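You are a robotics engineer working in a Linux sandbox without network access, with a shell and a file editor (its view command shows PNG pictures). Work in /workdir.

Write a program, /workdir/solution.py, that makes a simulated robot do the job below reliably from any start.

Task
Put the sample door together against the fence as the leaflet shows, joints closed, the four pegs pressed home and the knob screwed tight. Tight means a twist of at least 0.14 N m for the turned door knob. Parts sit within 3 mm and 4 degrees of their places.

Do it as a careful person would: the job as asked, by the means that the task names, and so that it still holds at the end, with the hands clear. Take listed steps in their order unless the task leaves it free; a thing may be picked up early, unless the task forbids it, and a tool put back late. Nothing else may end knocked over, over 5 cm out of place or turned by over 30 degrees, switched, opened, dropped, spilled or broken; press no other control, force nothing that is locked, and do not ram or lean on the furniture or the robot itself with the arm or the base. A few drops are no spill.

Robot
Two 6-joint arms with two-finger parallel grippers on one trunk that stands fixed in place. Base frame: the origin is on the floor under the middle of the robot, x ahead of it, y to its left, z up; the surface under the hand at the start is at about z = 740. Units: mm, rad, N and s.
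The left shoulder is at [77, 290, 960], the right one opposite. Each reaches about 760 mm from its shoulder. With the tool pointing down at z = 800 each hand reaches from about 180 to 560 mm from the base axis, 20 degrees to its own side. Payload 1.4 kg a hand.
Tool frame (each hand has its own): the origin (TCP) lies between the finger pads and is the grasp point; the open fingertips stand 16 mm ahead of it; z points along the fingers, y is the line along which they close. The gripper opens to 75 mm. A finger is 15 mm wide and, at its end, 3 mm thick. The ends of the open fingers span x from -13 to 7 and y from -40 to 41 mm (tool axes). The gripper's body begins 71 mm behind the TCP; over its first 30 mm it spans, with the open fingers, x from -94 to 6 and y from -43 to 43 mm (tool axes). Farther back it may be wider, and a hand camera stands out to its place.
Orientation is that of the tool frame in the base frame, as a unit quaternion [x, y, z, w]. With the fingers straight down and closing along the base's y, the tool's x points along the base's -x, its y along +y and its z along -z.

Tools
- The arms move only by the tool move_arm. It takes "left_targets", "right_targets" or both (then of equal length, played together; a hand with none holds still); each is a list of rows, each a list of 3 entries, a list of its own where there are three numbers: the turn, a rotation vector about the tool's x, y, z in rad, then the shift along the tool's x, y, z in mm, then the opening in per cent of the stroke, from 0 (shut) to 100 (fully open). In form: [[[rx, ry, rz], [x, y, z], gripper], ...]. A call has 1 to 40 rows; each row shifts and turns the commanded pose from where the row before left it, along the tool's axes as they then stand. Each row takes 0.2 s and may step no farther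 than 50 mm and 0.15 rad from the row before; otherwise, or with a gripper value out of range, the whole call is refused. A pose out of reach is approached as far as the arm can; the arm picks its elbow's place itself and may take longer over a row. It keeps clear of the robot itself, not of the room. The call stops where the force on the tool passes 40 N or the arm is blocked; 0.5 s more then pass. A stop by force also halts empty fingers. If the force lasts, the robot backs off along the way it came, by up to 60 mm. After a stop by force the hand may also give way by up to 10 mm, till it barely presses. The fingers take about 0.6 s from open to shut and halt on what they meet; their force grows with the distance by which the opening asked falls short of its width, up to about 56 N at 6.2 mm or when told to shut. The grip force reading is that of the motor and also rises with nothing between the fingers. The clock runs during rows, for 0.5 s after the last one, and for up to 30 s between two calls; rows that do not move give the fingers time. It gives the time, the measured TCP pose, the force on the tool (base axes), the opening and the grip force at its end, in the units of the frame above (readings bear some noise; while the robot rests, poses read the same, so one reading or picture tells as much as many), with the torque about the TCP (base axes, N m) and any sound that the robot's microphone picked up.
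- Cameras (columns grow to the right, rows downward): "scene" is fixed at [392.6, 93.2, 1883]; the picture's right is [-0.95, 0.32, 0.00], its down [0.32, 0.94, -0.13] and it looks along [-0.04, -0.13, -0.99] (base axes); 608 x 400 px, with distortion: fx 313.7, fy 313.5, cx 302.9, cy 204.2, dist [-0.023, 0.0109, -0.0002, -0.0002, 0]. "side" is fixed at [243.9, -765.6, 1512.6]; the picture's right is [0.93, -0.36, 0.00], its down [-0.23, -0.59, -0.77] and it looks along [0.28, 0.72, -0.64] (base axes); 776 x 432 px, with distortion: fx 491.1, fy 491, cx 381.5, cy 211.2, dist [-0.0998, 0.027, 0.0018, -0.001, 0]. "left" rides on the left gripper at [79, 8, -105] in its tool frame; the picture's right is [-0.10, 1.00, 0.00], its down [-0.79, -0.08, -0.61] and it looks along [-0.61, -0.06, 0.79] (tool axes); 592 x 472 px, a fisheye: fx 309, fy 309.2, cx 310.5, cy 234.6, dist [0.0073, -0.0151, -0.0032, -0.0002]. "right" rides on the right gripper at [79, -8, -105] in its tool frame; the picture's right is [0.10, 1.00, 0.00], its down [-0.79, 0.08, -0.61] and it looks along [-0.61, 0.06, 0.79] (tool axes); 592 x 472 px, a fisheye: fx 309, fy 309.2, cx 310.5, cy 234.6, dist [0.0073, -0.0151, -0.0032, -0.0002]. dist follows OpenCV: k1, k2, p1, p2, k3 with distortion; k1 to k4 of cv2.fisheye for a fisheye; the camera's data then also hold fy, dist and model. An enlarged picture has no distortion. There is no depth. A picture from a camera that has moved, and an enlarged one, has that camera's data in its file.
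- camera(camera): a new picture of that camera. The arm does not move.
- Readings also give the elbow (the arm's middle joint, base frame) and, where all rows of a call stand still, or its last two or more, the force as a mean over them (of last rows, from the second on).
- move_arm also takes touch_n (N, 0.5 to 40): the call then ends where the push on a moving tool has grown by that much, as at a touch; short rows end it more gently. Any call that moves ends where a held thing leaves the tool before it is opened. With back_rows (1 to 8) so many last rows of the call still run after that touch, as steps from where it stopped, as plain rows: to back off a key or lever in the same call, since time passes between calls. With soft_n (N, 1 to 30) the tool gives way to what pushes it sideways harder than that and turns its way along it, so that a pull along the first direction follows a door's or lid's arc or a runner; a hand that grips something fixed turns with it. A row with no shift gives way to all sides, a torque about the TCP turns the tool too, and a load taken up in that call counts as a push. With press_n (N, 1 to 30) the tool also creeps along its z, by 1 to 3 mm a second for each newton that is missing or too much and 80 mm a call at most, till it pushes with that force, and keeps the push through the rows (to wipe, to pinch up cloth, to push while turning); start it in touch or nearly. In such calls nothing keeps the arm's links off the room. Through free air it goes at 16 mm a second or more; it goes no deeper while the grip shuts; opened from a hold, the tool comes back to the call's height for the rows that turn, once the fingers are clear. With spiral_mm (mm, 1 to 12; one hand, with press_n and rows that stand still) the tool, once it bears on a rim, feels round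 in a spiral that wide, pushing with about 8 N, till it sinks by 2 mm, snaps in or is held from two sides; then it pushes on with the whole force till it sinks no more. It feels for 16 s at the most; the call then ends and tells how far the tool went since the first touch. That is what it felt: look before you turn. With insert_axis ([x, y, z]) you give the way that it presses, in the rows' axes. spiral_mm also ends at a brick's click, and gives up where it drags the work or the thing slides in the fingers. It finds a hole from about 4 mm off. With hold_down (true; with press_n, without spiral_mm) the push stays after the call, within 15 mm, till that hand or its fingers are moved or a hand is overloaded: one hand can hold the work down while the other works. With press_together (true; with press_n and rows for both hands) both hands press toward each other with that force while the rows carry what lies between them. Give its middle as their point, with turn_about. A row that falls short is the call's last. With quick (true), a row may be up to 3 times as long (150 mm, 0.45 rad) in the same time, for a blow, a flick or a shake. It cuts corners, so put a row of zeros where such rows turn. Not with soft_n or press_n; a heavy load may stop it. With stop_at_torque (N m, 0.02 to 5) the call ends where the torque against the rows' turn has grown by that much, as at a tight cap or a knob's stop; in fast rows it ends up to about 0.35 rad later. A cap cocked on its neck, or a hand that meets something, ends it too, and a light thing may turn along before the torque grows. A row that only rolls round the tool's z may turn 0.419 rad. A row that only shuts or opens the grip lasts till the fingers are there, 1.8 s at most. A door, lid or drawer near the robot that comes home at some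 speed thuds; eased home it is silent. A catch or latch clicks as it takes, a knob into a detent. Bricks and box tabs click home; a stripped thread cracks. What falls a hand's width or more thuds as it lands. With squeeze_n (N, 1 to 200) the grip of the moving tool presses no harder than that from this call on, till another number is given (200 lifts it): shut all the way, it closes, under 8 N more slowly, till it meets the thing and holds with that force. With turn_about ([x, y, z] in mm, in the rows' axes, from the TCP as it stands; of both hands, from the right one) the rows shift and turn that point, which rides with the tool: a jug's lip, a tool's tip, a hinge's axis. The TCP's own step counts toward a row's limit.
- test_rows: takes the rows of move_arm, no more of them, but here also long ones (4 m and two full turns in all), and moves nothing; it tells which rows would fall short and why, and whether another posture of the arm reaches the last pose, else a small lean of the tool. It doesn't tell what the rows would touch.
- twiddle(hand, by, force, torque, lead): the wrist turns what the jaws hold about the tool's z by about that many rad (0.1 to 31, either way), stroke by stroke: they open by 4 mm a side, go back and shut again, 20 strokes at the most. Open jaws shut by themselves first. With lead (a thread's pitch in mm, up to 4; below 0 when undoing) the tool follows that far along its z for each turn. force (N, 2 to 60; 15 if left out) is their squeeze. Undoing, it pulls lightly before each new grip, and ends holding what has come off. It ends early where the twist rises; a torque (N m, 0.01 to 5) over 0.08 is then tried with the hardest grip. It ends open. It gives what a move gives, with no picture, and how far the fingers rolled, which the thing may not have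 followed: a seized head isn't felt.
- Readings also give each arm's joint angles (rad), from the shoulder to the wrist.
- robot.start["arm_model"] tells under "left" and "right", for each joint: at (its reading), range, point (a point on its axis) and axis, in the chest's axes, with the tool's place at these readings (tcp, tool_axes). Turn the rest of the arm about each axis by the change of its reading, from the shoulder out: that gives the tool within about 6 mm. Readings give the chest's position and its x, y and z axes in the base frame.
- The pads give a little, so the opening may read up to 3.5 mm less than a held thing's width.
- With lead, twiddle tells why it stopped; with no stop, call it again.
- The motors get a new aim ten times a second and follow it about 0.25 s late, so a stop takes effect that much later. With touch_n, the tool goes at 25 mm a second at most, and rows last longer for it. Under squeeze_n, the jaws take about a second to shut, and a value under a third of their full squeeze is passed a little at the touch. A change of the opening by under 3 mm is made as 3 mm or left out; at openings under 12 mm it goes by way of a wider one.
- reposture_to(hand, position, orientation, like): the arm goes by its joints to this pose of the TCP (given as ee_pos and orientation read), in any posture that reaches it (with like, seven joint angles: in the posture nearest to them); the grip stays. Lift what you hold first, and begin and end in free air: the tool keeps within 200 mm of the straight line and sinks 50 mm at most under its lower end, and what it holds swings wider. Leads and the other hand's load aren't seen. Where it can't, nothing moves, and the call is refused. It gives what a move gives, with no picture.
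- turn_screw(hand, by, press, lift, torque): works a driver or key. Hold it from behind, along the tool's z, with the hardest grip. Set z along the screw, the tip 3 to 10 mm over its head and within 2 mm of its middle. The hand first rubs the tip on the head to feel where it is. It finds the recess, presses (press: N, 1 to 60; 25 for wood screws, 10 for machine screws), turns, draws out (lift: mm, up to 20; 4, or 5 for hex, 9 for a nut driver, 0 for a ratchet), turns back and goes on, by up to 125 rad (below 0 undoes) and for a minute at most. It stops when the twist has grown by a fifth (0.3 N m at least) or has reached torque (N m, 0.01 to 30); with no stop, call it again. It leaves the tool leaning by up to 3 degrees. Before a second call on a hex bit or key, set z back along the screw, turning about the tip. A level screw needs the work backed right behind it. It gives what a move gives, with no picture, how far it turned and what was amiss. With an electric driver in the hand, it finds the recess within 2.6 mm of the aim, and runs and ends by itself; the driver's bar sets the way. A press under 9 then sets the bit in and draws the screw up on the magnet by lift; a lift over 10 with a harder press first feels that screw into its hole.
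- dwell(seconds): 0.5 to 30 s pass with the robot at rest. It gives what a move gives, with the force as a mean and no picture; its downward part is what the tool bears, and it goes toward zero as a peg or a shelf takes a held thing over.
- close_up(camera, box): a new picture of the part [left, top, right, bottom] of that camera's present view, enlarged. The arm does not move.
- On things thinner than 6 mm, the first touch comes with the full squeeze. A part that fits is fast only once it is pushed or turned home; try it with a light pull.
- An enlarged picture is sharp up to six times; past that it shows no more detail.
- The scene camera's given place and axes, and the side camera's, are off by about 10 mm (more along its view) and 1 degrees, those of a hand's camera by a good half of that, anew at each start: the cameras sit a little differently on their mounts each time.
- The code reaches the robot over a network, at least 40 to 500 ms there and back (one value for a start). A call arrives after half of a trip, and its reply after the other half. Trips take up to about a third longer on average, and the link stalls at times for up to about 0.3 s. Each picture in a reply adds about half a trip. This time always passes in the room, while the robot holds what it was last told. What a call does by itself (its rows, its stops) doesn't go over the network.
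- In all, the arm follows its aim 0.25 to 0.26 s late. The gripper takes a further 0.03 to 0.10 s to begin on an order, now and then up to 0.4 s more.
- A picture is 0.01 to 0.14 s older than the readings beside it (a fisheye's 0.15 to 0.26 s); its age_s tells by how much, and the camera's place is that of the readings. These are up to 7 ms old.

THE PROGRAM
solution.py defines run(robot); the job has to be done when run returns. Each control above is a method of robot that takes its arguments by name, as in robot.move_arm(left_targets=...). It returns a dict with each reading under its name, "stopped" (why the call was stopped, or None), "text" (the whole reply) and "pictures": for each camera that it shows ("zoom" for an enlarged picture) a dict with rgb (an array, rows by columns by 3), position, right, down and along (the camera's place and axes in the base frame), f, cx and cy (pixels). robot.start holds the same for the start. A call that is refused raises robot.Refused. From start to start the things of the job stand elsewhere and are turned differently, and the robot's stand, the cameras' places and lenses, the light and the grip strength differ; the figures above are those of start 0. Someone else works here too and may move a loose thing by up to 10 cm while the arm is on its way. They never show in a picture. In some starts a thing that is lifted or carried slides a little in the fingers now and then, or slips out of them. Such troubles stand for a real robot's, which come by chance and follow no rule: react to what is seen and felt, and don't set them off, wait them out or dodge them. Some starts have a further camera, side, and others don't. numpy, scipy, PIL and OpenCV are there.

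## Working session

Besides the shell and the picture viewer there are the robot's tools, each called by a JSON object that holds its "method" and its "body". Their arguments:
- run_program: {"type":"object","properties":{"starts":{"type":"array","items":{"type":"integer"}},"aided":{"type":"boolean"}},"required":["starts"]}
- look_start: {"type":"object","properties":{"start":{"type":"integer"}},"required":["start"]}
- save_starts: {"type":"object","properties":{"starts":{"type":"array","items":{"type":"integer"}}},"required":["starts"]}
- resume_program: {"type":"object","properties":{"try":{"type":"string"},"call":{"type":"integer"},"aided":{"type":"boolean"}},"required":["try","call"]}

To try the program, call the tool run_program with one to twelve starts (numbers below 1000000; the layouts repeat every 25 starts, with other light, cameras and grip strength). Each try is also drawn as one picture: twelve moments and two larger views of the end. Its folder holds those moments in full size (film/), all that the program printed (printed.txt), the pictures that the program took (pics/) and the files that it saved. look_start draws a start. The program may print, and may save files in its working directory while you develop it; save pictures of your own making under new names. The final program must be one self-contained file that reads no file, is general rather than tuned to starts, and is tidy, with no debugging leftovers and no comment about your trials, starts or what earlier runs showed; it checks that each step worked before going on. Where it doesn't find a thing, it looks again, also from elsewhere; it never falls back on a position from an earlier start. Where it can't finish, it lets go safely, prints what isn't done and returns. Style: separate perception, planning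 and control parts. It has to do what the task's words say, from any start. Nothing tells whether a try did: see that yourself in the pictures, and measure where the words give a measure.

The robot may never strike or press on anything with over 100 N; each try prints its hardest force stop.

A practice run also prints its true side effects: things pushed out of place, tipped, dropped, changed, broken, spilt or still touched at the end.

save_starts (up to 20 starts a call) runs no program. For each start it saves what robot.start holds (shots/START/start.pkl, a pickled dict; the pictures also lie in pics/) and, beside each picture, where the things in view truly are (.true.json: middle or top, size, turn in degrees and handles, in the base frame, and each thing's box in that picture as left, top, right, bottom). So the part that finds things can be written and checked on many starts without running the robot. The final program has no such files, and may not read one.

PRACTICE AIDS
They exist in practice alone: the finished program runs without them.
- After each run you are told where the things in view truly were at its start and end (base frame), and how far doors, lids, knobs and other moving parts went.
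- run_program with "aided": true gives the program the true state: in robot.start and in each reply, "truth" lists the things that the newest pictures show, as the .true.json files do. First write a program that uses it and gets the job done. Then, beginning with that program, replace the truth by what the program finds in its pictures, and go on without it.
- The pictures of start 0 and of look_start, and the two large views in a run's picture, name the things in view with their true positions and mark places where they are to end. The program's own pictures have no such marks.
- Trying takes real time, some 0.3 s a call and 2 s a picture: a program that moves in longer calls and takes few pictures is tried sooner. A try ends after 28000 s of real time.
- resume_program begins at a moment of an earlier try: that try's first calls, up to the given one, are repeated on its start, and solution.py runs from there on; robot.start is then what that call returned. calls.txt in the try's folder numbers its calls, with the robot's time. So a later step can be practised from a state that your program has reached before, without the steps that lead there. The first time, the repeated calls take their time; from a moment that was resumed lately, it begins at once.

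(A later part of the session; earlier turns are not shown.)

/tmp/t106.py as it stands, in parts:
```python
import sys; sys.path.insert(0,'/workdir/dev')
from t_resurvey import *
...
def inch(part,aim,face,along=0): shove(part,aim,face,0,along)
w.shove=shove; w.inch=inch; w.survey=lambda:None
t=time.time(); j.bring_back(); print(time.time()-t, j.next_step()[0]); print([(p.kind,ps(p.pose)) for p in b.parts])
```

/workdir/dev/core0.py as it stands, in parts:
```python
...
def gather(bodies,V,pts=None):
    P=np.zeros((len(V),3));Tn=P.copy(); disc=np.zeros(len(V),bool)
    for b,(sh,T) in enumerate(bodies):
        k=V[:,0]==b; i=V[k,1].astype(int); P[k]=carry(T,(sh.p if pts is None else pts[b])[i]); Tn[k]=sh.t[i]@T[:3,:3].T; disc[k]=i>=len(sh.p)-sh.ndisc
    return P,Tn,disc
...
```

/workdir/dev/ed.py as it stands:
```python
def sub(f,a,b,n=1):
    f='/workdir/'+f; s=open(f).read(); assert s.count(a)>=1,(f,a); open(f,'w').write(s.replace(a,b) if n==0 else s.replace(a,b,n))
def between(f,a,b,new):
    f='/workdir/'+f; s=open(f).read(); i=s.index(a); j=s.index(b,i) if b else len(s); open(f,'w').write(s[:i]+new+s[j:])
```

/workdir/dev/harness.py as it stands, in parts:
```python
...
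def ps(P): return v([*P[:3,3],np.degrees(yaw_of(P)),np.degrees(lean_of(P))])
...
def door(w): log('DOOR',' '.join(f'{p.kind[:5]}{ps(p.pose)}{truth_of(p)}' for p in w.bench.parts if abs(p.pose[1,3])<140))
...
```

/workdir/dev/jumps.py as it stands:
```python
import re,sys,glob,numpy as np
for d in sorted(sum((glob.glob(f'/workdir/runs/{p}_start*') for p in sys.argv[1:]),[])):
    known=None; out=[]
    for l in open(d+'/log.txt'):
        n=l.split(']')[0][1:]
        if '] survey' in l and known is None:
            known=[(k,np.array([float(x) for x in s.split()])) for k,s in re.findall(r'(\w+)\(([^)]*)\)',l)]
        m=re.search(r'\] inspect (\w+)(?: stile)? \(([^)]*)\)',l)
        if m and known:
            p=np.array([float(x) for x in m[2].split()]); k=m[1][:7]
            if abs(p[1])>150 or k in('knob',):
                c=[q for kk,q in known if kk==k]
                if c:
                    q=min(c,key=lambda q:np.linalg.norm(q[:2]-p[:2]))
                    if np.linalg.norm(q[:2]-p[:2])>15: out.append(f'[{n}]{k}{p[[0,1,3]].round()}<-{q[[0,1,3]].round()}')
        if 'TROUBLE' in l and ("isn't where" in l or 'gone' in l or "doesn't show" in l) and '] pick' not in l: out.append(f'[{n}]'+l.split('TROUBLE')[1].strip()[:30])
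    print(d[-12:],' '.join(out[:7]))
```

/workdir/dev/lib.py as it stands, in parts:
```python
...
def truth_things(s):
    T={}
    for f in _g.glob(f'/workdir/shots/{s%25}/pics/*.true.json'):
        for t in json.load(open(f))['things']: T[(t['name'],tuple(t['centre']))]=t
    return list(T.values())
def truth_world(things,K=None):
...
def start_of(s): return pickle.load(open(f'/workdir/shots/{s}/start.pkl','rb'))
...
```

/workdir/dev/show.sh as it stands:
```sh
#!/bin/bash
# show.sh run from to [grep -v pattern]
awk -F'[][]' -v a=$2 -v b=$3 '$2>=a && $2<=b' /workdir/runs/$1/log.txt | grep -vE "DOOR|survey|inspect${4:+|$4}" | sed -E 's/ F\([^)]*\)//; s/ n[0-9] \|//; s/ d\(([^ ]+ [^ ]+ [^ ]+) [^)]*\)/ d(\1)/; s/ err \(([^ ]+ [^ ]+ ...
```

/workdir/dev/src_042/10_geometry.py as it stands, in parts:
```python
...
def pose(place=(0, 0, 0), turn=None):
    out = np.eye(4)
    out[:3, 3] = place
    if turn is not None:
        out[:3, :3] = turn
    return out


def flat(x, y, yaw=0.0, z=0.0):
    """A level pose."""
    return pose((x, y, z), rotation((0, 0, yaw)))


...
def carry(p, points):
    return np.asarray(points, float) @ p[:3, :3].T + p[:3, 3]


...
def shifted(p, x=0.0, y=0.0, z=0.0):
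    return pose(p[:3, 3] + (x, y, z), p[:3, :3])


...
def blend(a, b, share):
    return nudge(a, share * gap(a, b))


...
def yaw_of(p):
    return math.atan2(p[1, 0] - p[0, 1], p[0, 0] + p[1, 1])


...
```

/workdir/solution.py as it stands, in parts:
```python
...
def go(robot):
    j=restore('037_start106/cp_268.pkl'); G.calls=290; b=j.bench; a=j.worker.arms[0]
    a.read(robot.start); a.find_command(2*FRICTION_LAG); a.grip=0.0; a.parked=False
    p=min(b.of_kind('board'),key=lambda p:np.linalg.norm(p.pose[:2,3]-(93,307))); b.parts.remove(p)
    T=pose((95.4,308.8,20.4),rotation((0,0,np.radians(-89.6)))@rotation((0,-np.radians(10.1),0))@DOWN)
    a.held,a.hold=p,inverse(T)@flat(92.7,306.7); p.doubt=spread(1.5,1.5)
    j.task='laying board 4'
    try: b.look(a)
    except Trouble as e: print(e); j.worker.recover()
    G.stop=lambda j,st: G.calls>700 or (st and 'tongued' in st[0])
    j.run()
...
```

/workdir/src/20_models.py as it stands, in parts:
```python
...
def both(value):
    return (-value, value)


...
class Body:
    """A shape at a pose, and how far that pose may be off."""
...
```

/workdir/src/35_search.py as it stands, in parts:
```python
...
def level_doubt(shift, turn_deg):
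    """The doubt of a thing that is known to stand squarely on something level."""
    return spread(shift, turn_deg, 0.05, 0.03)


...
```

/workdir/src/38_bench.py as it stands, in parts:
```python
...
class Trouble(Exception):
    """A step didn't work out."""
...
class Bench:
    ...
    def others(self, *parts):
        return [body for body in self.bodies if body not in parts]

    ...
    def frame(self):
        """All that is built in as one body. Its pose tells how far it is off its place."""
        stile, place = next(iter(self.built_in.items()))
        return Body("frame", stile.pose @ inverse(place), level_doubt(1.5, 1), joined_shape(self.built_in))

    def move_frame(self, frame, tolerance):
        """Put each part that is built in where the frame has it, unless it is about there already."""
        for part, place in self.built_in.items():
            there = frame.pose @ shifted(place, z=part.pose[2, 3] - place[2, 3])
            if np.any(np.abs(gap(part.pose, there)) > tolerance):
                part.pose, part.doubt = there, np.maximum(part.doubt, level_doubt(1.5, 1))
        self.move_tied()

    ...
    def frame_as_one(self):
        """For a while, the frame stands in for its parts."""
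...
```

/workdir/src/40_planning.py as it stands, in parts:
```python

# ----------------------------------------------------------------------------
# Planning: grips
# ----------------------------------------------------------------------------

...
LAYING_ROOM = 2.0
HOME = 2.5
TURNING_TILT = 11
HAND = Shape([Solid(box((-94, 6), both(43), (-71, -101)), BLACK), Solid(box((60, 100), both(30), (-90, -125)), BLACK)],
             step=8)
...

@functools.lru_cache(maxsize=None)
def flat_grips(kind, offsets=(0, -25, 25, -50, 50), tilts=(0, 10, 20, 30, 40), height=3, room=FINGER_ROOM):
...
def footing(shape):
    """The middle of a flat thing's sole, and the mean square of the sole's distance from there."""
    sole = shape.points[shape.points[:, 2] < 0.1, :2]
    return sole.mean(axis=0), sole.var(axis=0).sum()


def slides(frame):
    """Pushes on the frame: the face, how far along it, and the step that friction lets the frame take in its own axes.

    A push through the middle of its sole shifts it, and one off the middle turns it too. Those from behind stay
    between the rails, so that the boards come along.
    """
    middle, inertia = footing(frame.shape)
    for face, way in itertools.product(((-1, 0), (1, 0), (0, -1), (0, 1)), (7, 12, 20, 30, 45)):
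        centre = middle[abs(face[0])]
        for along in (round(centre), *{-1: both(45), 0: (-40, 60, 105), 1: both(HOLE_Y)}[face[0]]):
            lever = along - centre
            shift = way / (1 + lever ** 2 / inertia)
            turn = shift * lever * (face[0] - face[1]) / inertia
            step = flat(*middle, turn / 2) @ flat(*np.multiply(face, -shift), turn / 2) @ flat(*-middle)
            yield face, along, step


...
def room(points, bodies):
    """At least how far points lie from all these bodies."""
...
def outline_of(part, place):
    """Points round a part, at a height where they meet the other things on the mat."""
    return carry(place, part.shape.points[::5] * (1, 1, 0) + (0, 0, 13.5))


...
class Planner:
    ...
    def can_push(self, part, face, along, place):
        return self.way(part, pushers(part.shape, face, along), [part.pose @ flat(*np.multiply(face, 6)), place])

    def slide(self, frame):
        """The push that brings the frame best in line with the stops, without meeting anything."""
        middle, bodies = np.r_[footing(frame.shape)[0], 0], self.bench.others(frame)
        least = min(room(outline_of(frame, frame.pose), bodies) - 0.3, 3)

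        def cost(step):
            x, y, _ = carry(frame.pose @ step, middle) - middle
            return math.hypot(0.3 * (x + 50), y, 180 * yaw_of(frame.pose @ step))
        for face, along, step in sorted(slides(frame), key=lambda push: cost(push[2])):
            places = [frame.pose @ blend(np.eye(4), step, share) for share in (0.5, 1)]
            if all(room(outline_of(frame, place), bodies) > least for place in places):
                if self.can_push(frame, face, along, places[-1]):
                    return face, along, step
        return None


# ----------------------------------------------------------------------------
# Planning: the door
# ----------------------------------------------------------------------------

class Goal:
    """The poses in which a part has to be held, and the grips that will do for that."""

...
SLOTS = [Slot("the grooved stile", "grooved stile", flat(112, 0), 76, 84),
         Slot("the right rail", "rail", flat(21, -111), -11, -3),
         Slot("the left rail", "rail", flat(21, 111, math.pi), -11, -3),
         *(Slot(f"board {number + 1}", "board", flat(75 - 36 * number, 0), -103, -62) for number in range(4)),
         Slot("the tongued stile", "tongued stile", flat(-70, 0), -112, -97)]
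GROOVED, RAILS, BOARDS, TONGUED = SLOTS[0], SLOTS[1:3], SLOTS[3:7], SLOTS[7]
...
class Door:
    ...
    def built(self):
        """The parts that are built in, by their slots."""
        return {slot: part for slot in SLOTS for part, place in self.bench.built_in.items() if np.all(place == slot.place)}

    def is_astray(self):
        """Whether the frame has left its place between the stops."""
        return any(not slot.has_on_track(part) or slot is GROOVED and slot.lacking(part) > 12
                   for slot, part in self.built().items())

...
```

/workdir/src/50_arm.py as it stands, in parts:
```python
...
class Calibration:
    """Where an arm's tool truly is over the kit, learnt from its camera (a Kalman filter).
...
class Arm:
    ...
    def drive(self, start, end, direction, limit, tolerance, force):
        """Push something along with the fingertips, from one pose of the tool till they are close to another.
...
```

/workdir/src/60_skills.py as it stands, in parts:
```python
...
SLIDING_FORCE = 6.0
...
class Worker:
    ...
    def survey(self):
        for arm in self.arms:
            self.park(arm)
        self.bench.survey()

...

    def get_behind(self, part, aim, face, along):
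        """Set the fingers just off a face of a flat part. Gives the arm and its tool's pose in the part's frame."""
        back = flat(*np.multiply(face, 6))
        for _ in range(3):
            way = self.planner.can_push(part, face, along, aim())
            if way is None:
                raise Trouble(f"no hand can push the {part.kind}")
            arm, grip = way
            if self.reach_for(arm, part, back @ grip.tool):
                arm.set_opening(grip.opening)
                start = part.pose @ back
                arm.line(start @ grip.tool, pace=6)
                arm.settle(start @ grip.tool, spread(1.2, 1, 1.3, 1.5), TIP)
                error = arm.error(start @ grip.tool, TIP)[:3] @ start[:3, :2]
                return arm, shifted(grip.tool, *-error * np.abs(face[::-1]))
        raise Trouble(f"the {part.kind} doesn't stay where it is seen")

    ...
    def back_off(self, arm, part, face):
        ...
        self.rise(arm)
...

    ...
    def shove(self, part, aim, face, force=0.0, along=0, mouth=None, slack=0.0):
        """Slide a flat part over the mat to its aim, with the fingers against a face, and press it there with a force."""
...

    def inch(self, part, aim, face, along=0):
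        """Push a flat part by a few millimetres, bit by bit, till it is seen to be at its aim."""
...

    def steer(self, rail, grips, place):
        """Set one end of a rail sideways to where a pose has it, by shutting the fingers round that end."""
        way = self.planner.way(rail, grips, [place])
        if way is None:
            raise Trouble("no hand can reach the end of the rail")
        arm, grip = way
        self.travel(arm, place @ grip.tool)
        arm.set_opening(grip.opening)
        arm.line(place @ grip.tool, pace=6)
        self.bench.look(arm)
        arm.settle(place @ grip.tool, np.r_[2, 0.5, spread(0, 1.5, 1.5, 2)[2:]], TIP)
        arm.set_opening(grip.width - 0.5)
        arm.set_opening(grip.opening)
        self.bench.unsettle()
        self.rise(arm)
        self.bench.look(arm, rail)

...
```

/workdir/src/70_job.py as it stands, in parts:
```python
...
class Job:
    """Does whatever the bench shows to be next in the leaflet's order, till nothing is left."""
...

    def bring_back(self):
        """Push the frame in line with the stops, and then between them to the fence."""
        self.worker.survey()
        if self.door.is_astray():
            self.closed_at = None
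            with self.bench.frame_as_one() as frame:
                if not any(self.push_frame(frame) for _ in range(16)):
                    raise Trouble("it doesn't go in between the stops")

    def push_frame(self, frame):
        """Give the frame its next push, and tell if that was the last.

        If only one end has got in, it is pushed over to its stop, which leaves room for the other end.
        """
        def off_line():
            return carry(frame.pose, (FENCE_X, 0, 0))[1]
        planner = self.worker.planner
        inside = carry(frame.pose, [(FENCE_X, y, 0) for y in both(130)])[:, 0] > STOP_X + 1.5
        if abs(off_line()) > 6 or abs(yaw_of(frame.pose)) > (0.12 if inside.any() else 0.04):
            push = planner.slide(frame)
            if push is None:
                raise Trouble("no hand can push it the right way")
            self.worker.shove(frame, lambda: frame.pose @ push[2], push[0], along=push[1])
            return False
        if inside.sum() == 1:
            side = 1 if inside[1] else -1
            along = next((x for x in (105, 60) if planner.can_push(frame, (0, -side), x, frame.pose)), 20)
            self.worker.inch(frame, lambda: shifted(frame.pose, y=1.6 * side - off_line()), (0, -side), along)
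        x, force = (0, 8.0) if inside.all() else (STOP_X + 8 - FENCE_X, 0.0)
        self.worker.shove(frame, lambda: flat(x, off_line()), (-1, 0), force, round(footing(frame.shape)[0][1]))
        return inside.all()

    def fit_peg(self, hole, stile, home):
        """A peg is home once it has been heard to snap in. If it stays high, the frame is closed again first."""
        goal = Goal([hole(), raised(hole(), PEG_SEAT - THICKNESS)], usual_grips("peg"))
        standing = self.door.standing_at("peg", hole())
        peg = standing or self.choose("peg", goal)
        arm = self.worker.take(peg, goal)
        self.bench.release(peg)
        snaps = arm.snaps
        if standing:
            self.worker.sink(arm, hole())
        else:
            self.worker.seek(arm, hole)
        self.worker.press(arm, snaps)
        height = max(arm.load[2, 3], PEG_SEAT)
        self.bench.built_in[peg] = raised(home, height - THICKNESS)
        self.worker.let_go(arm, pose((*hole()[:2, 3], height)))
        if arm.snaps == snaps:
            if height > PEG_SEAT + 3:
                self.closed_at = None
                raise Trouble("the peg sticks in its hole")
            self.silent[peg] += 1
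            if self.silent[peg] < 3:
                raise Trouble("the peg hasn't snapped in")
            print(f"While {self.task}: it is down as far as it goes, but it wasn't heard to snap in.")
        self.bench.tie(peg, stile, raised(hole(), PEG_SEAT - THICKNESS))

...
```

```bash
cd /workdir && python3 dev/jumps.py 031 037 039 041 042 2>&1 | awk 'NF>1' | cut -c1-220; ls runs | grep -cE '^(031|037|039|041|042)'; grep -h "isn't where\|gone\|doesn't show" runs/043*/printed.txt | sort | uniq -c
```

```text
s/031_start0 [493]peg[ -62. -154.   26.]<-[   5. -375.    0.]
/031_start11 [517]peg[ -62. -152.   18.]<-[   5. -375.    0.] [550]peg[ -62. -152.   18.]<-[   5. -375.    0.] [573]peg[ -62. -152.   18.]<-[   5. -375.    0.]
/031_start12 [157]board[-97. 271. -45.]<-[-114.  306.   -0.] [159]board[-98. 268. -43.]<-[-114.  306.   -0.] [184]board[-119.  180.  180.]<-[-114.  306.   -0.] [313]board[ 79. 306.  -1.]<-[109. 305.  -0.] [325]board[ 65.
/031_start15 [148]board[-119.  270. -179.]<-[-179.  216.   -1.] [283]board[ 78. 304.  -0.]<-[110. 306.  -0.] [294]board[ 53. 305.  -0.]<-[ 36. 306.   0.] [499]peg[ -42. -152.   22.]<-[   5. -375.    0.]
s/031_start3 [258]board[ 82. 305.  -0.]<-[109. 306.  -0.] [268]board[ 57. 305.  -1.]<-[ 35. 306.   0.]
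s/031_start8 [175]board[-99. 297.   0.]<-[-38. 306.   0.] [323]board[ 82. 305.   0.]<-[110. 305.   0.]
037_start101 [142]board[-107.  300.   -2.]<-[-37. 305.   0.] [286]board[  8. 401.  36.]<-[ 36. 305.   0.] [475]peg[ -39. -152.   25.]<-[   5. -375.    0.]
037_start102 [247]board[ 80. 307.  -0.]<-[110. 305.  -0.] [259]board[ 56. 308.  -0.]<-[ 35. 306.  -0.] [485]the peg isn't where it was [504]the peg isn't where it was [513]the peg isn't where it was [522]the peg isn't wh
037_start103 [260]board[ 80. 305.  -1.]<-[110. 306.  -0.] [270]board[ 62. 304.  -1.]<-[ 35. 306.   0.] [512]peg[  17. -185.   18.]<-[   5. -375.    0.] [554]peg[  16. -183.   17.]<-[   5. -375.    0.] [620]peg[  22. -179
037_start104 [245]board[ 81. 305.  -0.]<-[109. 306.  -0.] [255]board[ 55. 306.  -1.]<-[ 35. 306.  -0.] [283]board[-23. 268. 180.]<-[-39. 306.  -0.] [431]the peg isn't where it was [440]the peg isn't where it was [449]the
037_start105 [267]board[-121.  154.    0.]<-[-39. 306.  -0.]
037_start106 [140]board[-122.  271.    0.]<-[-107.  208.   -6.] [281]board[ 93. 307.   0.]<-[110. 306.   0.] [291]the kit doesn't show as expect [293]the kit doesn't show as expect [297]the kit doesn't show as expect
037_start108 [209]board[-122.  273.   -0.]<-[-38. 306.  -0.] [341]board[ 80. 306.   0.]<-[110. 306.  -0.] [532]peg[  17. -179.    4.]<-[   5. -375.    0.] [572]peg[  16. -180.    4.]<-[   5. -375.    0.] [613]peg[  17. -
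037_start112 [284]board[ 78. 305.  -1.]<-[110. 305.  -0.] [294]board[ 52. 304.  -2.]<-[ 36. 305.  -0.] [536]peg[  -2. -180.   23.]<-[   5. -375.    0.] [579]peg[  -1. -180.   24.]<-[   5. -375.    0.] [618]peg[  -5. -181
037_start113 [279]board[-120.  240.  180.]<-[-39. 305.  -0.]
037_start115 [83]rail[  55. -286.   -0.]<-[  39. -280.   -0.] [85]rail[  55. -285.   -0.]<-[  39. -280.   -0.] [257]board[-119.  271.   -0.]<-[-180.  215.   -1.] [397]board[ 69. 304.  -1.]<-[ 35. 305.  -0.] [419]board[ -
037_start119 [281]board[ 82. 306.   0.]<-[110. 306.  -0.] [290]board[ 67. 308.   1.]<-[ 36. 306.   0.] [386]tongued[-121. -269.    0.]<-[-146. -385.  -13.] [636]peg[ 15. 183. -18.]<-[   5. -375.    0.] [675]peg[ 16. 180.
037_start123 [276]board[-121.  209.  180.]<-[-38. 306.  -0.] [410]the peg isn't where it was [419]the peg isn't where it was
039_start104 [251]board[ 79. 305.  -0.]<-[109. 306.  -0.] [263]board[ 52. 305.  -1.]<-[ 35. 306.  -0.]
039_start108 [168]board[-120.  271.   -1.]<-[-38. 306.  -0.] [271]board[ -7. 234.   1.]<-[-38. 306.  -0.] [320]board[ 80. 305.   0.]<-[110. 306.  -0.] [341]board[ 88. 305.   0.]<-[110. 306.  -0.] [352]board[ 87. 306.   0
039_start112 [135]board[-123.  181. -180.]<-[-112.  305.   -0.] [296]board[ 80. 306.  -2.]<-[110. 305.  -0.] [305]board[ 64. 307.  -3.]<-[ 36. 305.  -0.] [523]peg[ -21. -152.   28.]<-[   5. -375.    0.] [721]knob[-118.  
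039_start207 [269]board[ 94. 306.   0.]<-[110. 299.  -0.] [280]board[ 76. 305.   2.]<-[110. 299.  -0.] [293]board[ 61. 304.   3.]<-[ 36. 299.   0.] [444]peg[  40. -210.    1.]<-[  43. -375.    0.] [468]peg[  38. -150.   
039_start216 [273]board[105. 322.  -1.]<-[110. 306.  -0.] [275]the board isn't where it was
039_start217 [263]board[ 93. 305.   0.]<-[109. 306.  -0.] [272]board[ 75. 305.   2.]<-[109. 306.  -0.] [282]board[ 58. 304.   2.]<-[ 35. 306.  -0.] [299]board[ 56. 304.   2.]<-[ 35. 306.  -0.] [320]board[ 52. 304.   2.]<
039_start218 [272]board[ 83. 306.   0.]<-[109. 306.  -0.] [285]board[ 60. 307.   1.]<-[ 35. 306.   0.]
039_start220 [273]the kit doesn't show as expect [276]the kit doesn't show as expect [280]the kit doesn't show as expect [298]the kit doesn't show as expect [301]the kit doesn't show as expect [305]the kit doesn't show a
039_start222 [227]board[-119.  241.    0.]<-[-142.  248. -151.] [288]board[ 68. 305.  -0.]<-[ 35. 305.  -0.] [297]board[ 52. 305.  -1.]<-[ 35. 305.  -0.]
041_start210 [361]tongued[ -24. -300.  -90.]<-[-124. -352.   -2.] [363]tongued[ -25. -304.  -90.]<-[-124. -352.   -2.] [413]tongued[  20. -177.  -90.]<-[-124. -352.   -2.] [415]tongued[  20. -177.  -90.]<-[-124. -352.   
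041_start221 [266]board[ 64. 304.   1.]<-[ 36. 306.   0.]
041_start301 [276]the board isn't where it was [285]board[-41. 204. -89.]<-[-40. 306.  -0.] [309]board[-82. 242. 180.]<-[-40. 306.  -0.] [368]board[ 85. 306.   0.]<-[110. 306.  -0.]
041_start305 [560]peg[ -66. -394.    7.]<-[   5. -375.    0.] [562]peg[ -66. -395.    8.]<-[   5. -375.    0.] [594]peg[ -46. -407.   92.]<-[   5. -375.    0.] [634]peg[ -57. -151.    2.]<-[   5. -375.    0.]
041_start308 [191]board[-122.  271.    0.]<-[-38. 306.  -0.] [340]board[ 60. 303.  -0.]<-[ 36. 306.  -0.]
041_start312 [154]board[-123.  211. -180.]<-[-114.  305.   -0.] [292]board[ -8. 222.   0.]<-[ 35. 306.  -0.] [587]peg[ -20. -151.   28.]<-[   5. -375.    0.] [758]knob[-121.  -93.   42.]<-[ -27. -338.    0.]
041_start319 [231]board[-64. 241.   0.]<-[-39. 306.  -0.] [327]board[ 65. 305.   1.]<-[ 35. 306.  -0.]
041_start323 [497]peg[ -39. -151.   33.]<-[   5. -375.    0.]
042_start401 [255]board[-119.  211.    0.]<-[-39. 305.  -0.] [317]board[ 82. 306.  -0.]<-[110. 305.  -0.]
042_start402 [336]tongued[-118. -178.   -0.]<-[-143. -293.  176.]
042_start412 [136]board[-122.  211.  180.]<-[-114.  305.   -0.] [773]knob[-120.  -92.   42.]<-[ -27. -338.    0.]
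042_start414 [135]board[-122.  271. -180.]<-[-136.  234.  -21.]
042_start415 [137]board[-119.  271.   -0.]<-[-180.  215.   -1.]
042_start419 [297]board[ 64. 307.   0.]<-[ 35. 306.  -0.] [379]tongued[-121. -270.    0.]<-[-148. -385.  -13.]
042_start421 [268]board[ 61. 304.  -0.]<-[ 36. 305.  -0.]
54
      1 While clearing the rail out of the way: the kit doesn't show as expected in the right camera.
      1 While pressing peg 2 home: the peg isn't where it was.
      1 While pressing peg 4 home: the kit doesn't show as expected in the right camera.
      3 While pressing peg 4 home: the peg isn't where it was.
```

```bash
cd /workdir && W=170 dev/show.sh 039_start220 262 312 'line|settle|dip' | head -24; grep -h DOOR runs/039_start220/log.txt | tail -1 | cut -c1-500; for r in 039_start220:273 037_start101:286 039_start216:273 041_start301:276; do awk -v n=${r#*:} '$1==n' runs/${r%:*}/calls.txt; done
```

```text
[262] fetch board right grip (2.5 -1.5 19.9 90 10) open 57 final False
[263] swing r (-102.3 -3.2 67.9 90 10) e(-1 0 -0.4)
[264] look #63 r (-101.9 -3.2 68.1 89.3 9.8) sh 0.55/1344 d(-0.5 0 -0.1) board (-105 -2.4 2.4 0.1 0) 0.50/435 T(-0.5 0.4 -2.4 0 0)
[267] look #64 r (-103.2 -4.1 44.2 90 10) sh 0.57/1203 d(0.2 0.7 0.1) board (-105 -2.6 2.4 0.1 0) 0.60/440 T(-0.5 0.6 -2.4 0 0)
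[270] look #65 r (-102.5 -3.4 22.1 90.2 10.1) sh 0.49/565 d(-0.5 0.3 0) board (-104.8 -2.3 2.3 0.2 0.3) 0.60/362 T(-0.6 0.4 -2.3 0 0) LOW groov(26 -2)0.34/318
[270] pick board opening 40.3 force 54.4
[273] look TROUBLE the kit doesn't show as expected in the right camera
[276] look TROUBLE the kit doesn't show as expected in the right camera
[280] look TROUBLE the kit doesn't show as expected in the right camera
[281] swing r (-278.9 -472.8 230.5 -61 2.6) e(0.5 -0.7 0.3)
[285] fetch board right grip (2.5 -1.5 19.9 90 10) open 57 final False
[286] swing r (-126.3 -7.7 67.9 90.5 10) e(-1.7 0 0.9)
[287] look #66 r (-124.6 -7.8 67.4 90 9.7) sh 0.57/1262 d(-0.1 -0.1 0.4) board (-127 -6.8 3.8 1 0) 0.52/437 T(0.5 0.8 -3.8 1 0)
[287] fetch board right grip (2.5 -1.5 19.9 90 10) open 57 final False
[288] swing r (-124.4 -8.3 67.9 91 10) e(1.5 2 1.1)
[289] look #67 r (-126.8 -10.4 66.3 90.9 9.5) sh 0.59/1286 d(-0.9 0 -0.5) board (-126.9 -6.6 3.3 1 0) 0.57/443 T(0.4 0.6 -3.3 1 0)
[292] look #68 r (-124.7 -7.5 45.7 91.2 10.2) sh 0.56/1147 d(-0.1 0.3 0.2) board (-126.9 -6.5 3 1 0) 0.55/439 T(0.4 0.5 -3 1 0)
[295] look #69 r (-124.6 -7.3 22.6 91.1 10.1) sh 0.48/492 d(0 0.3 0.1) board (-127.1 -6.4 3 1 0.4) 0.57/360 T(-0.4 0.5 -3 1 0) LOW groov(6 -6)0.35/317
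[295] pick board opening 40.3 force 55.0
[298] look TROUBLE the kit doesn't show as expected in the right camera
[301] look TROUBLE the kit doesn't show as expected in the right camera
[305] look TROUBLE the kit doesn't show as expected in the right camera
[306] swing r (-278.7 -472.6 230.4 -60.9 2.5) e(-0.5 0.6 0.2)
[310] fetch board right grip (2.5 -1.5 19.9 90 10) open 57 final False
[771] DOOR board(75.9 1.8 -0.0 -0.2 0.0)T(-114.4 -76.8 0.0 -89.0 0.0) rail(-142.0 -32.9 12.5 -88.6 5.0)T(-7.2 14.9 -12.5 -88.0 1.0) rail(73.8 -16.9 0.0 -89.3 0.0)T(0.2 -1.1 -0.0 91.0 0.0) groov(-35.7 -109.5 0.0 -89.6 0.0)T(-0.3 -1.5 -0.0 -89.0 0.0)
273 630.0 s camera
286 596.7 s camera
273 555.5 s camera
276 546.6 s camera
```

```bash
cd /workdir && cat > /tmp/e7.py <<'EOF'
import sys; sys.path.insert(0,'/workdir/dev')
from ed import *
between('src/40_planning.py','def slides(frame):','@functools.lru_cache','''def sliding(frame, face, along, way):
    """The step, in its own axes, that friction lets the frame take when a spot on one of its faces is pushed so far.

    A push through the middle of its sole shifts it, and one off the middle turns it too.
    """
    middle, inertia = footing(frame.shape)
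    lever = along - middle[abs(face[0])]
    shift = way / (1 + lever ** 2 / inertia)
    turn = shift * lever * (face[0] - face[1]) / inertia
    return flat(*middle, turn / 2) @ flat(*np.multiply(face, -shift), turn / 2) @ flat(*-middle)


''')
between('src/40_planning.py','    def slide(self, frame):','\n\n# ------','''    def slide(self, frame):
        """The push that brings the frame best in line with the stops and meets nothing: the face, where on it and the step.

        From behind it is pushed on the rails' lines only, as they would stay behind otherwise.
        """
        middle, bodies = np.r_[footing(frame.shape)[0], 0], self.bench.others(frame)
        least = min(room(outline_of(frame, frame.pose), bodies) - 0.3, 3)
        sides = (-40, round(middle[0]), 105)
        spots = {(-1, 0): both(HOLE_Y), (1, 0): (0, *both(HOLE_Y)), (0, -1): sides, (0, 1): sides}
        pushes = [(face, along, sliding(frame, face, along, way))
                  for face in spots for along in spots[face] for way in (7, 12, 18, 24, 32)]

        def cost(push):
            x, y, _ = carry(frame.pose @ push[2], middle) - middle
            return math.hypot(0.3 * (x + 50), y, 180 * yaw_of(frame.pose @ push[2]))
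        for face, along, step in sorted(pushes, key=cost):
            places = [frame.pose @ blend(np.eye(4), step, share) for share in (0.5, 1)]
            if all(room(outline_of(frame, place), bodies) > least for place in places):
                if self.can_push(frame, face, along, places[-1]):
                    return face, along, step
        return None
''')
sub('src/60_skills.py','''    def get_behind(self, part, aim, face, along):
        """Set the fingers just off a face of a flat part. Gives the arm and its tool's pose in the part's frame."""
        back = flat(*np.multiply(face, 6))''','''    def get_behind(self, part, aim, face, along, run_up=6):
        """Set the fingers off a face of a flat part. Gives the arm, and its tool's pose in the part's frame at the touch."""
        back = flat(*np.multiply(face, run_up))''')
sub('src/60_skills.py','''    def steer(self''','''    def gather(self, frame):
        """Push the boards, which stay behind when the frame moves on, up to their places in it."""
        start = flat(-40, 0)
        if self.planner.can_push(frame, REAR, 0, frame.pose @ start):
            arm, tool = self.get_behind(frame, lambda: frame.pose @ start, REAR, 0, run_up=40)
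            arm.drive(frame.pose @ start @ tool, frame.pose @ tool, frame.pose[:3, 0], SLIDING_FORCE, 3.0, 0)
            self.back_off(arm, frame, REAR)

    def steer(self''')
sub('src/40_planning.py','HOME = 2.5\n','HOME = 2.5\nREAR = (-1, 0)\n')
sub('src/40_planning.py','spots = {(-1, 0): both','spots = {REAR: both')
between('src/70_job.py','    def bring_back(self):','    def fit_peg','''    def bring_back(self):
        """Push the frame in line with the stops, and walk it in between them."""
        self.worker.survey()
        if not self.door.is_astray():
            return
        self.closed_at = None
        open_behind = list(self.door.built())[-1] in BOARDS
        with self.bench.frame_as_one() as frame:
            for _ in range(40):
                ends = carry(frame.pose, [(FENCE_X, y, 0) for y in both(130)])
                off_line = carry(frame.pose, frame.shape.middle)[1]
                if abs(off_line) > (9 if ends[:, 0].max() > STOP_X else 4) or abs(yaw_of(frame.pose)) > 0.1:
                    self.line_frame_up(frame)
                elif ends[:, 0].min() < FENCE_X - 9:
                    self.walk_frame(frame, ends)
                else:
                    return
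                if open_behind:
                    self.worker.gather(frame)
        raise Trouble("it doesn't go in between the stops")

    def line_frame_up(self, frame):
        push = self.worker.planner.slide(frame)
        if push is None:
            raise Trouble("no hand can push it the right way")
        face, along, step = push
        self.worker.shove(frame, lambda: frame.pose @ step, face, along=along)

    def walk_frame(self, frame, ends):
        """Push the end that lags past the other. If only the other is in, that goes over to its stop first, to make room."""
        lagging, leading = sorted(ends, key=lambda end: end[0] + 0.7 * abs(end[1]))
        side = 1 if lagging[1] > 0 else -1
        if lagging[0] < STOP_X + 1.5 < leading[0]:
            def at_its_stop():
                return shifted(frame.pose, y=-131.6 * side - carry(frame.pose, (FENCE_X, -130 * side, 0))[1])
            along = next((x for x in (105, 60) if self.worker.planner.can_push(frame, (0, side), x, frame.pose)), 20)
            self.worker.inch(frame, at_its_stop, (0, side), along)
        step = sliding(frame, REAR, side * HOLE_Y, min(leading[0] + 12, FENCE_X) - lagging[0])
        self.worker.shove(frame, lambda: frame.pose @ step, REAR, along=side * HOLE_Y)

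''')
EOF
python3 /tmp/e7.py; cat >> /tmp/t106.py <<'EOF'
EOF
sed -i 's/^w.shove=shove; w.inch=inch;/w.shove=shove; w.inch=inch; w.gather=lambda f:print("  gather",bool(w.planner.can_push(f,REAR,0,f.pose@flat(-40,0))));/' /tmp/t106.py; python3 /tmp/t106.py | tail -n +11 | cut -c1-150 | paste - - | head -40; sed -i 's/G.calls>700/G.calls>1100/' solution.py
```

```text
bringing the frame back to the fence	shove (0, -1) -40 0.0 (-72.1 -83.5 -0.0 36.7 0.0) right (-23.7 -217.1 21.7 36.7 20.0)
  gather True	shove (-1, 0) 110.0 0.0 (-62.5 -67.2 -0.0 28.9 0.0) left (-185.7 -9.6 21.7 -151.1 22.0)
  gather True	shove (0, -1) -40 0.0 (-67.1 -58.4 -0.0 26.0 0.0) right (-44.2 -198.1 21.4 26.0 10.0)
  gather True	shove (-1, 0) 110.0 0.0 (-60.3 -50.1 -0.0 21.6 0.0) left (-177.6 21.8 21.4 -158.4 10.0)
  gather True	shove (1, 0) 110.0 0.0 (-63.0 -53.3 -0.0 23.3 0.0) left (18.8 101.7 21.3 23.3 35.0)
  gather True	shove (-1, 0) 110.0 0.0 (-60.3 -50.1 -0.0 21.6 0.0) left (-177.6 21.8 21.4 -158.4 10.0)
  gather True	shove (1, 0) 110.0 0.0 (-63.0 -53.3 -0.0 23.3 0.0) left (18.8 101.7 21.3 23.3 35.0)
  gather True	shove (-1, 0) 110.0 0.0 (-60.3 -50.1 -0.0 21.6 0.0) left (-177.6 21.8 21.4 -158.4 10.0)
  gather True	shove (1, 0) 110.0 0.0 (-63.0 -53.3 -0.0 23.3 0.0) left (18.8 101.7 21.3 23.3 35.0)
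  gather True	shove (-1, 0) 110.0 0.0 (-60.3 -50.1 -0.0 21.6 0.0) left (-177.6 21.8 21.4 -158.4 10.0)
  gather True	shove (1, 0) 110.0 0.0 (-63.0 -53.3 -0.0 23.3 0.0) left (18.8 101.7 21.3 23.3 35.0)
  gather True	shove (-1, 0) 110.0 0.0 (-60.3 -50.1 -0.0 21.6 0.0) left (-177.6 21.8 21.4 -158.4 10.0)
  gather True	shove (1, 0) 110.0 0.0 (-63.0 -53.3 -0.0 23.3 0.0) left (18.8 101.7 21.3 23.3 35.0)
  gather True	shove (-1, 0) 110.0 0.0 (-60.3 -50.1 -0.0 21.6 0.0) left (-177.6 21.8 21.4 -158.4 10.0)
  gather True	shove (1, 0) 110.0 0.0 (-63.0 -53.3 -0.0 23.3 0.0) left (18.8 101.7 21.3 23.3 35.0)
  gather True	shove (-1, 0) 110.0 0.0 (-60.3 -50.1 -0.0 21.6 0.0) left (-177.6 21.8 21.4 -158.4 10.0)
  gather True	shove (1, 0) 110.0 0.0 (-63.0 -53.3 -0.0 23.3 0.0) left (18.8 101.7 21.3 23.3 35.0)
  gather True	shove (-1, 0) 110.0 0.0 (-60.3 -50.1 -0.0 21.6 0.0) left (-177.6 21.8 21.4 -158.4 10.0)
  gather True	shove (1, 0) 110.0 0.0 (-63.0 -53.3 -0.0 23.3 0.0) left (18.8 101.7 21.3 23.3 35.0)
  gather True	shove (-1, 0) 110.0 0.0 (-60.3 -50.1 -0.0 21.6 0.0) left (-177.6 21.8 21.4 -158.4 10.0)
  gather True	shove (1, 0) 110.0 0.0 (-63.0 -53.3 -0.0 23.3 0.0) left (18.8 101.7 21.3 23.3 35.0)
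  gather True	shove (-1, 0) 110.0 0.0 (-60.3 -50.1 -0.0 21.6 0.0) left (-177.6 21.8 21.4 -158.4 10.0)
  gather True	shove (1, 0) 110.0 0.0 (-63.0 -53.3 -0.0 23.3 0.0) left (18.8 101.7 21.3 23.3 35.0)
  gather True	shove (-1, 0) 110.0 0.0 (-60.3 -50.1 -0.0 21.6 0.0) left (-177.6 21.8 21.4 -158.4 10.0)
  gather True	shove (1, 0) 110.0 0.0 (-63.0 -53.3 -0.0 23.3 0.0) left (18.8 101.7 21.3 23.3 35.0)
  gather True	shove (-1, 0) 110.0 0.0 (-60.3 -50.1 -0.0 21.6 0.0) left (-177.6 21.8 21.4 -158.4 10.0)
  gather True	shove (1, 0) 110.0 0.0 (-63.0 -53.3 -0.0 23.3 0.0) left (18.8 101.7 21.3 23.3 35.0)
  gather True	shove (-1, 0) 110.0 0.0 (-60.3 -50.1 -0.0 21.6 0.0) left (-177.6 21.8 21.4 -158.4 10.0)
  gather True	shove (1, 0) 110.0 0.0 (-63.0 -53.3 -0.0 23.3 0.0) left (18.8 101.7 21.3 23.3 35.0)
  gather True	shove (-1, 0) 110.0 0.0 (-60.3 -50.1 -0.0 21.6 0.0) left (-177.6 21.8 21.4 -158.4 10.0)
  gather True	shove (1, 0) 110.0 0.0 (-63.0 -53.3 -0.0 23.3 0.0) left (18.8 101.7 21.3 23.3 35.0)
  gather True	shove (-1, 0) 110.0 0.0 (-60.3 -50.1 -0.0 21.6 0.0) left (-177.6 21.8 21.4 -158.4 10.0)
  gather True	shove (1, 0) 110.0 0.0 (-63.0 -53.3 -0.0 23.3 0.0) left (18.8 101.7 21.3 23.3 35.0)
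  gather True	shove (-1, 0) 110.0 0.0 (-60.3 -50.1 -0.0 21.6 0.0) left (-177.6 21.8 21.4 -158.4 10.0)
  gather True	shove (1, 0) 110.0 0.0 (-63.0 -53.3 -0.0 23.3 0.0) left (18.8 101.7 21.3 23.3 35.0)
  gather True	shove (-1, 0) 110.0 0.0 (-60.3 -50.1 -0.0 21.6 0.0) left (-177.6 21.8 21.4 -158.4 10.0)
  gather True	shove (1, 0) 110.0 0.0 (-63.0 -53.3 -0.0 23.3 0.0) left (18.8 101.7 21.3 23.3 35.0)
  gather True	shove (-1, 0) 110.0 0.0 (-60.3 -50.1 -0.0 21.6 0.0) left (-177.6 21.8 21.4 -158.4 10.0)
  gather True	shove (1, 0) 110.0 0.0 (-63.0 -53.3 -0.0 23.3 0.0) left (18.8 101.7 21.3 23.3 35.0)
  gather True	shove (-1, 0) 110.0 0.0 (-60.3 -50.1 -0.0 21.6 0.0) left (-177.6 21.8 21.4 -158.4 10.0)Traceback (most recent call last):
  File "/tmp/t106.py", line 26, in <module>
    t=time.time(); j.bring_back(); print(time.time()-t, j.next_step()[0]); print([(p.kind,ps(p.pose)) for p in b.parts])
                   ~~~~~~~~~~~~^^
  File "/workdir/src/70_job.py", line 170, in bring_back
    raise Trouble("it doesn't go in between the stops")
lib.Trouble: it doesn't go in between the stops
```

```bash
cd /workdir && cat > dev/t_frame.py <<'EOF'
"""dry run of bring_back with ideal pushes from random displacements"""
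import sys; sys.path.insert(0,'/workdir/dev')
from harness import *
import multiprocessing as mp
class R: pass
def one(seed,verbose=False):
    rng=np.random.default_rng(seed); s=seed%25; r=R(); r.start=start_of(s); j=Job(r); w=j.worker; b=w.bench; K,B=truth_world(truth_things(s))
    for a in w.arms: a.calibration=Calibration(a.chain,K)
    b.parts=B[1:]; n=int(rng.choice([3,5,6,7,8]))
    for p in b.parts: p.doubt=level_doubt(1,1)
    for sl in SLOTS[:n]:
        c=[p for p in b.parts if p.kind==sl.kind and p not in b.built_in] 
        if not c: c=[Body(sl.kind,sl.place,level_doubt(1,1))]; b.parts+=c
        c[0].pose=sl.place; b.built_in[c[0]]=sl.place
    f=b.frame(); bodies=b.others(*b.built_in)
    for _ in range(3000):
        d,a=rng.uniform(40,100),rng.uniform(0,6.3); f.pose=flat(112+d*np.cos(a),d*np.sin(a),rng.uniform(-.8,.8))@flat(-112,0)
        if room(outline_of(f,f.pose),bodies)>3 and carry(f.pose,(50,0,0))[0]>-90: break
    else: return f'{seed} none'
    b.move_frame(f,0); p0=ps(f.pose); L=[]
    def shove(part,aim,face,force=0.0,along=0,**k):
        P=aim()
        if not w.planner.can_push(part,face,along,P): raise Trouble(f'cannot {face} {along} {ps(part.pose)}')
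        start=part.pose; ov=min(-.8,room(outline_of(part,start),bodies)-.1)
        P=blend(start,P,rng.uniform(.8,1.1))@flat(50,0,0)@flat(*rng.normal(0,.4,2),rng.normal(0,.004))@flat(-50,0)
        for t in np.linspace(0,1,12):
            Q=blend(start,P,t); ok=[shifted(Q,y=y) for y in (0,1,-1,2,-2,3,-3)[:7 if carry(part.pose,box((131,),both(130),(0,)))[:,0].max()>104 else 1] if room(outline_of(part,shifted(Q,y=y)),bodies)>ov]
            if not ok: break
            part.pose=ok[0]
        L.append(face)
        if verbose: print(face,along,ps(part.pose))
    w.shove=shove; w.inch=lambda part,aim,face,along=0:shove(part,aim,face,0,along); w.survey=lambda:None; w.gather=lambda f:None
    try: j.bring_back(); e='ok' if not j.door.is_astray() else 'ASTRAY'
    except Trouble as t: e=f'FAIL {t} {ps(b.frame().pose)}'
    return f'{seed} K{K[0,3]:.0f} n{n} {p0} {len(L)} {e}'
if __name__=='__main__':
    if len(sys.argv)>1: print(one(int(sys.argv[1]),True))
    else:
        with mp.Pool(2) as p: out=p.map(one,range(60))
        print('\n'.join(o for o in out if not o.endswith('ok'))); ok=[int(o.split()[-2]) for o in out if o.endswith('ok')]; print(len(ok),sorted(ok))
EOF
cat > /tmp/e8.py <<'EOF'
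import sys; sys.path.insert(0,'/workdir/dev')
from ed import *
sub('src/40_planning.py','''            x, y, _ = carry(frame.pose @ push[2], middle) - middle
            return math.hypot(0.3 * (x + 50), y, 180 * yaw_of(frame.pose @ push[2]))''','''            place = frame.pose @ push[2]
            front = front_corners(place)[:, 0].max() - (STOP_X - 20)
            return math.hypot(max(-0.3 * front, 3 * front), carry(place, middle)[1], 180 * yaw_of(place))''')
sub('src/40_planning.py','''def sliding(frame''','''def front_corners(place):
    """The corners of the frame that belong against the fence, with the frame at a pose."""
    return carry(place, [(FENCE_X, y, 0) for y in both(130)])


def sliding(frame''')
sub('src/70_job.py','ends = carry(frame.pose, [(FENCE_X, y, 0) for y in both(130)])','ends = front_corners(frame.pose)')
EOF
python3 /tmp/e8.py; time python3 dev/t_frame.py
```

```text
0 K460 n8 (-82.8 10.8 0.0 -18.4 0.0) 7 FAIL cannot (-1, 0) 110.0 (-107.3 -0.4 0.0 2.8 0.0) (-107.3 -0.4 0.0 2.8 0.0)
1 K460 n6 (-78.5 9.2 0.0 -15.6 0.0) 2 FAIL cannot (-1, 0) -110.0 (-110.1 -0.7 0.0 -2.1 0.0) (-110.1 -0.7 0.0 -2.1 0.0)
2 K510 n8 (-68.6 13.2 0.0 12.2 0.0) 41 FAIL it doesn't go in between the stops (-12.8 -5.4 0.0 -2.4 0.0)
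3 K510 n8 (-41.7 22.1 0.0 -1.9 0.0) 41 FAIL it doesn't go in between the stops (-18.0 4.1 0.0 2.9 0.0)
5 K460 n7 (-81.5 28.4 0.0 -19.6 0.0) 3 FAIL cannot (-1, 0) -110.0 (-110.0 -0.1 0.0 -3.7 0.0) (-110.0 -0.1 0.0 -3.7 0.0)
7 K510 n8 (-66.2 -12.0 0.0 4.9 0.0) 41 FAIL it doesn't go in between the stops (-18.3 6.3 0.0 2.6 0.0)
11 K460 n3 (-65.8 -61.3 0.0 29.0 0.0) 40 FAIL it doesn't go in between the stops (-83.8 -29.1 0.0 27.1 0.0)
13 K460 n8 (-87.7 -65.9 0.0 21.7 0.0) 6 FAIL cannot (-1, 0) -110.0 (-110.8 1.6 0.0 -1.4 0.0) (-110.8 1.6 0.0 -1.4 0.0)
17 K510 n7 (-43.8 5.4 0.0 -12.1 0.0) 41 FAIL it doesn't go in between the stops (-10.1 -4.0 0.0 -2.7 0.0)
20 K460 n8 (-32.7 -84.3 0.0 -4.7 0.0) 5 FAIL cannot (-1, 0) -110.0 (-57.6 -0.9 0.0 -1.8 0.0) (-57.6 -0.9 0.0 -1.8 0.0)
23 K460 n3 (-37.9 -1.0 0.0 -14.1 0.0) 4 FAIL cannot (-1, 0) -110.0 (-90.7 2.3 0.0 -1.4 0.0) (-90.7 2.3 0.0 -1.4 0.0)
25 K460 n6 (-75.1 -30.2 0.0 0.6 0.0) 1 FAIL cannot (-1, 0) -110.0 (-76.2 1.0 0.0 0.4 0.0) (-76.2 1.0 0.0 0.4 0.0)
26 K460 n8 (-81.9 -51.2 0.0 12.3 0.0) 2 FAIL cannot (-1, 0) 110.0 (-86.7 -1.9 0.0 1.8 0.0) (-86.7 -1.9 0.0 1.8 0.0)
29 K510 n8 (-62.0 32.0 0.0 -21.5 0.0) 41 FAIL it doesn't go in between the stops (-14.8 7.9 0.0 2.5 0.0)
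30 K460 n3 (-36.5 11.0 0.0 8.4 0.0) 3 FAIL cannot (-1, 0) 110.0 (-71.5 -4.1 0.0 0.7 0.0) (-71.5 -4.1 0.0 0.7 0.0)
31 K460 n6 (-69.7 13.1 0.0 -32.8 0.0) 5 FAIL cannot (-1, 0) 110.0 (-123.1 -5.0 0.0 3.8 0.0) (-123.1 -5.0 0.0 3.8 0.0)
33 K510 n8 (-93.0 -48.5 0.0 12.4 0.0) 2 FAIL cannot (-1, 0) 110.0 (-98.7 -2.1 0.0 2.7 0.0) (-98.7 -2.1 0.0 2.7 0.0)
34 K510 n3 (-63.6 -88.9 0.0 42.6 0.0) 15 FAIL cannot (-1, 0) 110.0 (-138.6 -1.1 0.0 4.0 0.0) (-138.6 -1.1 0.0 4.0 0.0)
35 K510 n3 (-67.0 -62.8 0.0 37.9 0.0) 7 FAIL cannot (-1, 0) 110.0 (-125.4 -0.2 0.0 2.3 0.0) (-125.4 -0.2 0.0 2.3 0.0)
36 K460 n5 (-80.6 -12.7 0.0 3.2 0.0) 1 FAIL cannot (-1, 0) -110.0 (-81.2 3.1 0.0 -1.2 0.0) (-81.2 3.1 0.0 -1.2 0.0)
38 K460 n5 (-64.8 28.7 0.0 -1.4 0.0) 2 FAIL cannot (-1, 0) -110.0 (-65.1 2.6 0.0 -1.3 0.0) (-65.1 2.6 0.0 -1.3 0.0)
39 K510 n8 (-35.9 14.6 0.0 9.8 0.0) 41 FAIL it doesn't go in between the stops (-18.1 8.1 0.0 2.6 0.0)
44 K510 n7 (-56.4 -21.6 0.0 40.3 0.0) 6 FAIL cannot (-1, 0) 110.0 (-111.9 -2.6 0.0 3.1 0.0) (-111.9 -2.6 0.0 3.1 0.0)
45 K460 n8 (-59.6 10.4 0.0 15.7 0.0) 3 FAIL cannot (-1, 0) 110.0 (-76.6 -1.9 0.0 1.7 0.0) (-76.6 -1.9 0.0 1.7 0.0)
47 K510 n3 (-52.2 4.7 0.0 -21.6 0.0) 41 FAIL it doesn't go in between the stops (-14.6 4.0 0.0 2.3 0.0)
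48 K460 n3 (-74.9 38.2 0.0 -10.9 0.0) 2 FAIL cannot (-1, 0) -110.0 (-78.6 3.0 0.0 -0.7 0.0) (-78.6 3.0 0.0 -0.7 0.0)
50 K460 n7 (-75.5 89.5 0.0 -15.7 0.0) 4 FAIL cannot (-1, 0) -110.0 (-89.1 0.5 0.0 -0.4 0.0) (-89.1 0.5 0.0 -0.4 0.0)
51 K460 n5 (-74.3 40.6 0.0 -0.7 0.0) 2 FAIL cannot (-1, 0) -110.0 (-75.3 0.0 0.0 -0.2 0.0) (-75.3 0.0 0.0 -0.2 0.0)
52 K510 n8 (-72.2 79.0 0.0 -35.1 0.0) 6 FAIL cannot (-1, 0) -110.0 (-139.7 0.9 0.0 -3.3 0.0) (-139.7 0.9 0.0 -3.3 0.0)
53 K510 n7 (-67.2 -67.9 0.0 35.7 0.0) 6 FAIL cannot (-1, 0) 110.0 (-129.8 -0.5 0.0 1.5 0.0) (-129.8 -0.5 0.0 1.5 0.0)
55 K460 n8 (-56.7 21.4 0.0 2.1 0.0) 1 FAIL cannot (-1, 0) 110.0 (-55.8 1.4 0.0 1.9 0.0) (-55.8 1.4 0.0 1.9 0.0)
56 K460 n5 (-43.8 8.6 0.0 -21.9 0.0) 5 FAIL cannot (-1, 0) -110.0 (-104.3 1.7 0.0 -1.6 0.0) (-104.3 1.7 0.0 -1.6 0.0)
57 K510 n3 (-67.6 -51.3 0.0 33.6 0.0) 6 FAIL cannot (-1, 0) 110.0 (-152.8 -2.6 0.0 4.6 0.0) (-152.8 -2.6 0.0 4.6 0.0)
27 [7, 8, 8, 8, 8, 9, 9, 9, 9, 9, 9, 9, 10, 10, 10, 11, 11, 11, 12, 14, 15, 20, 21, 27, 30, 38, 40]
real	0m54.819s
user	1m47.309s
sys	0m0.463s
```

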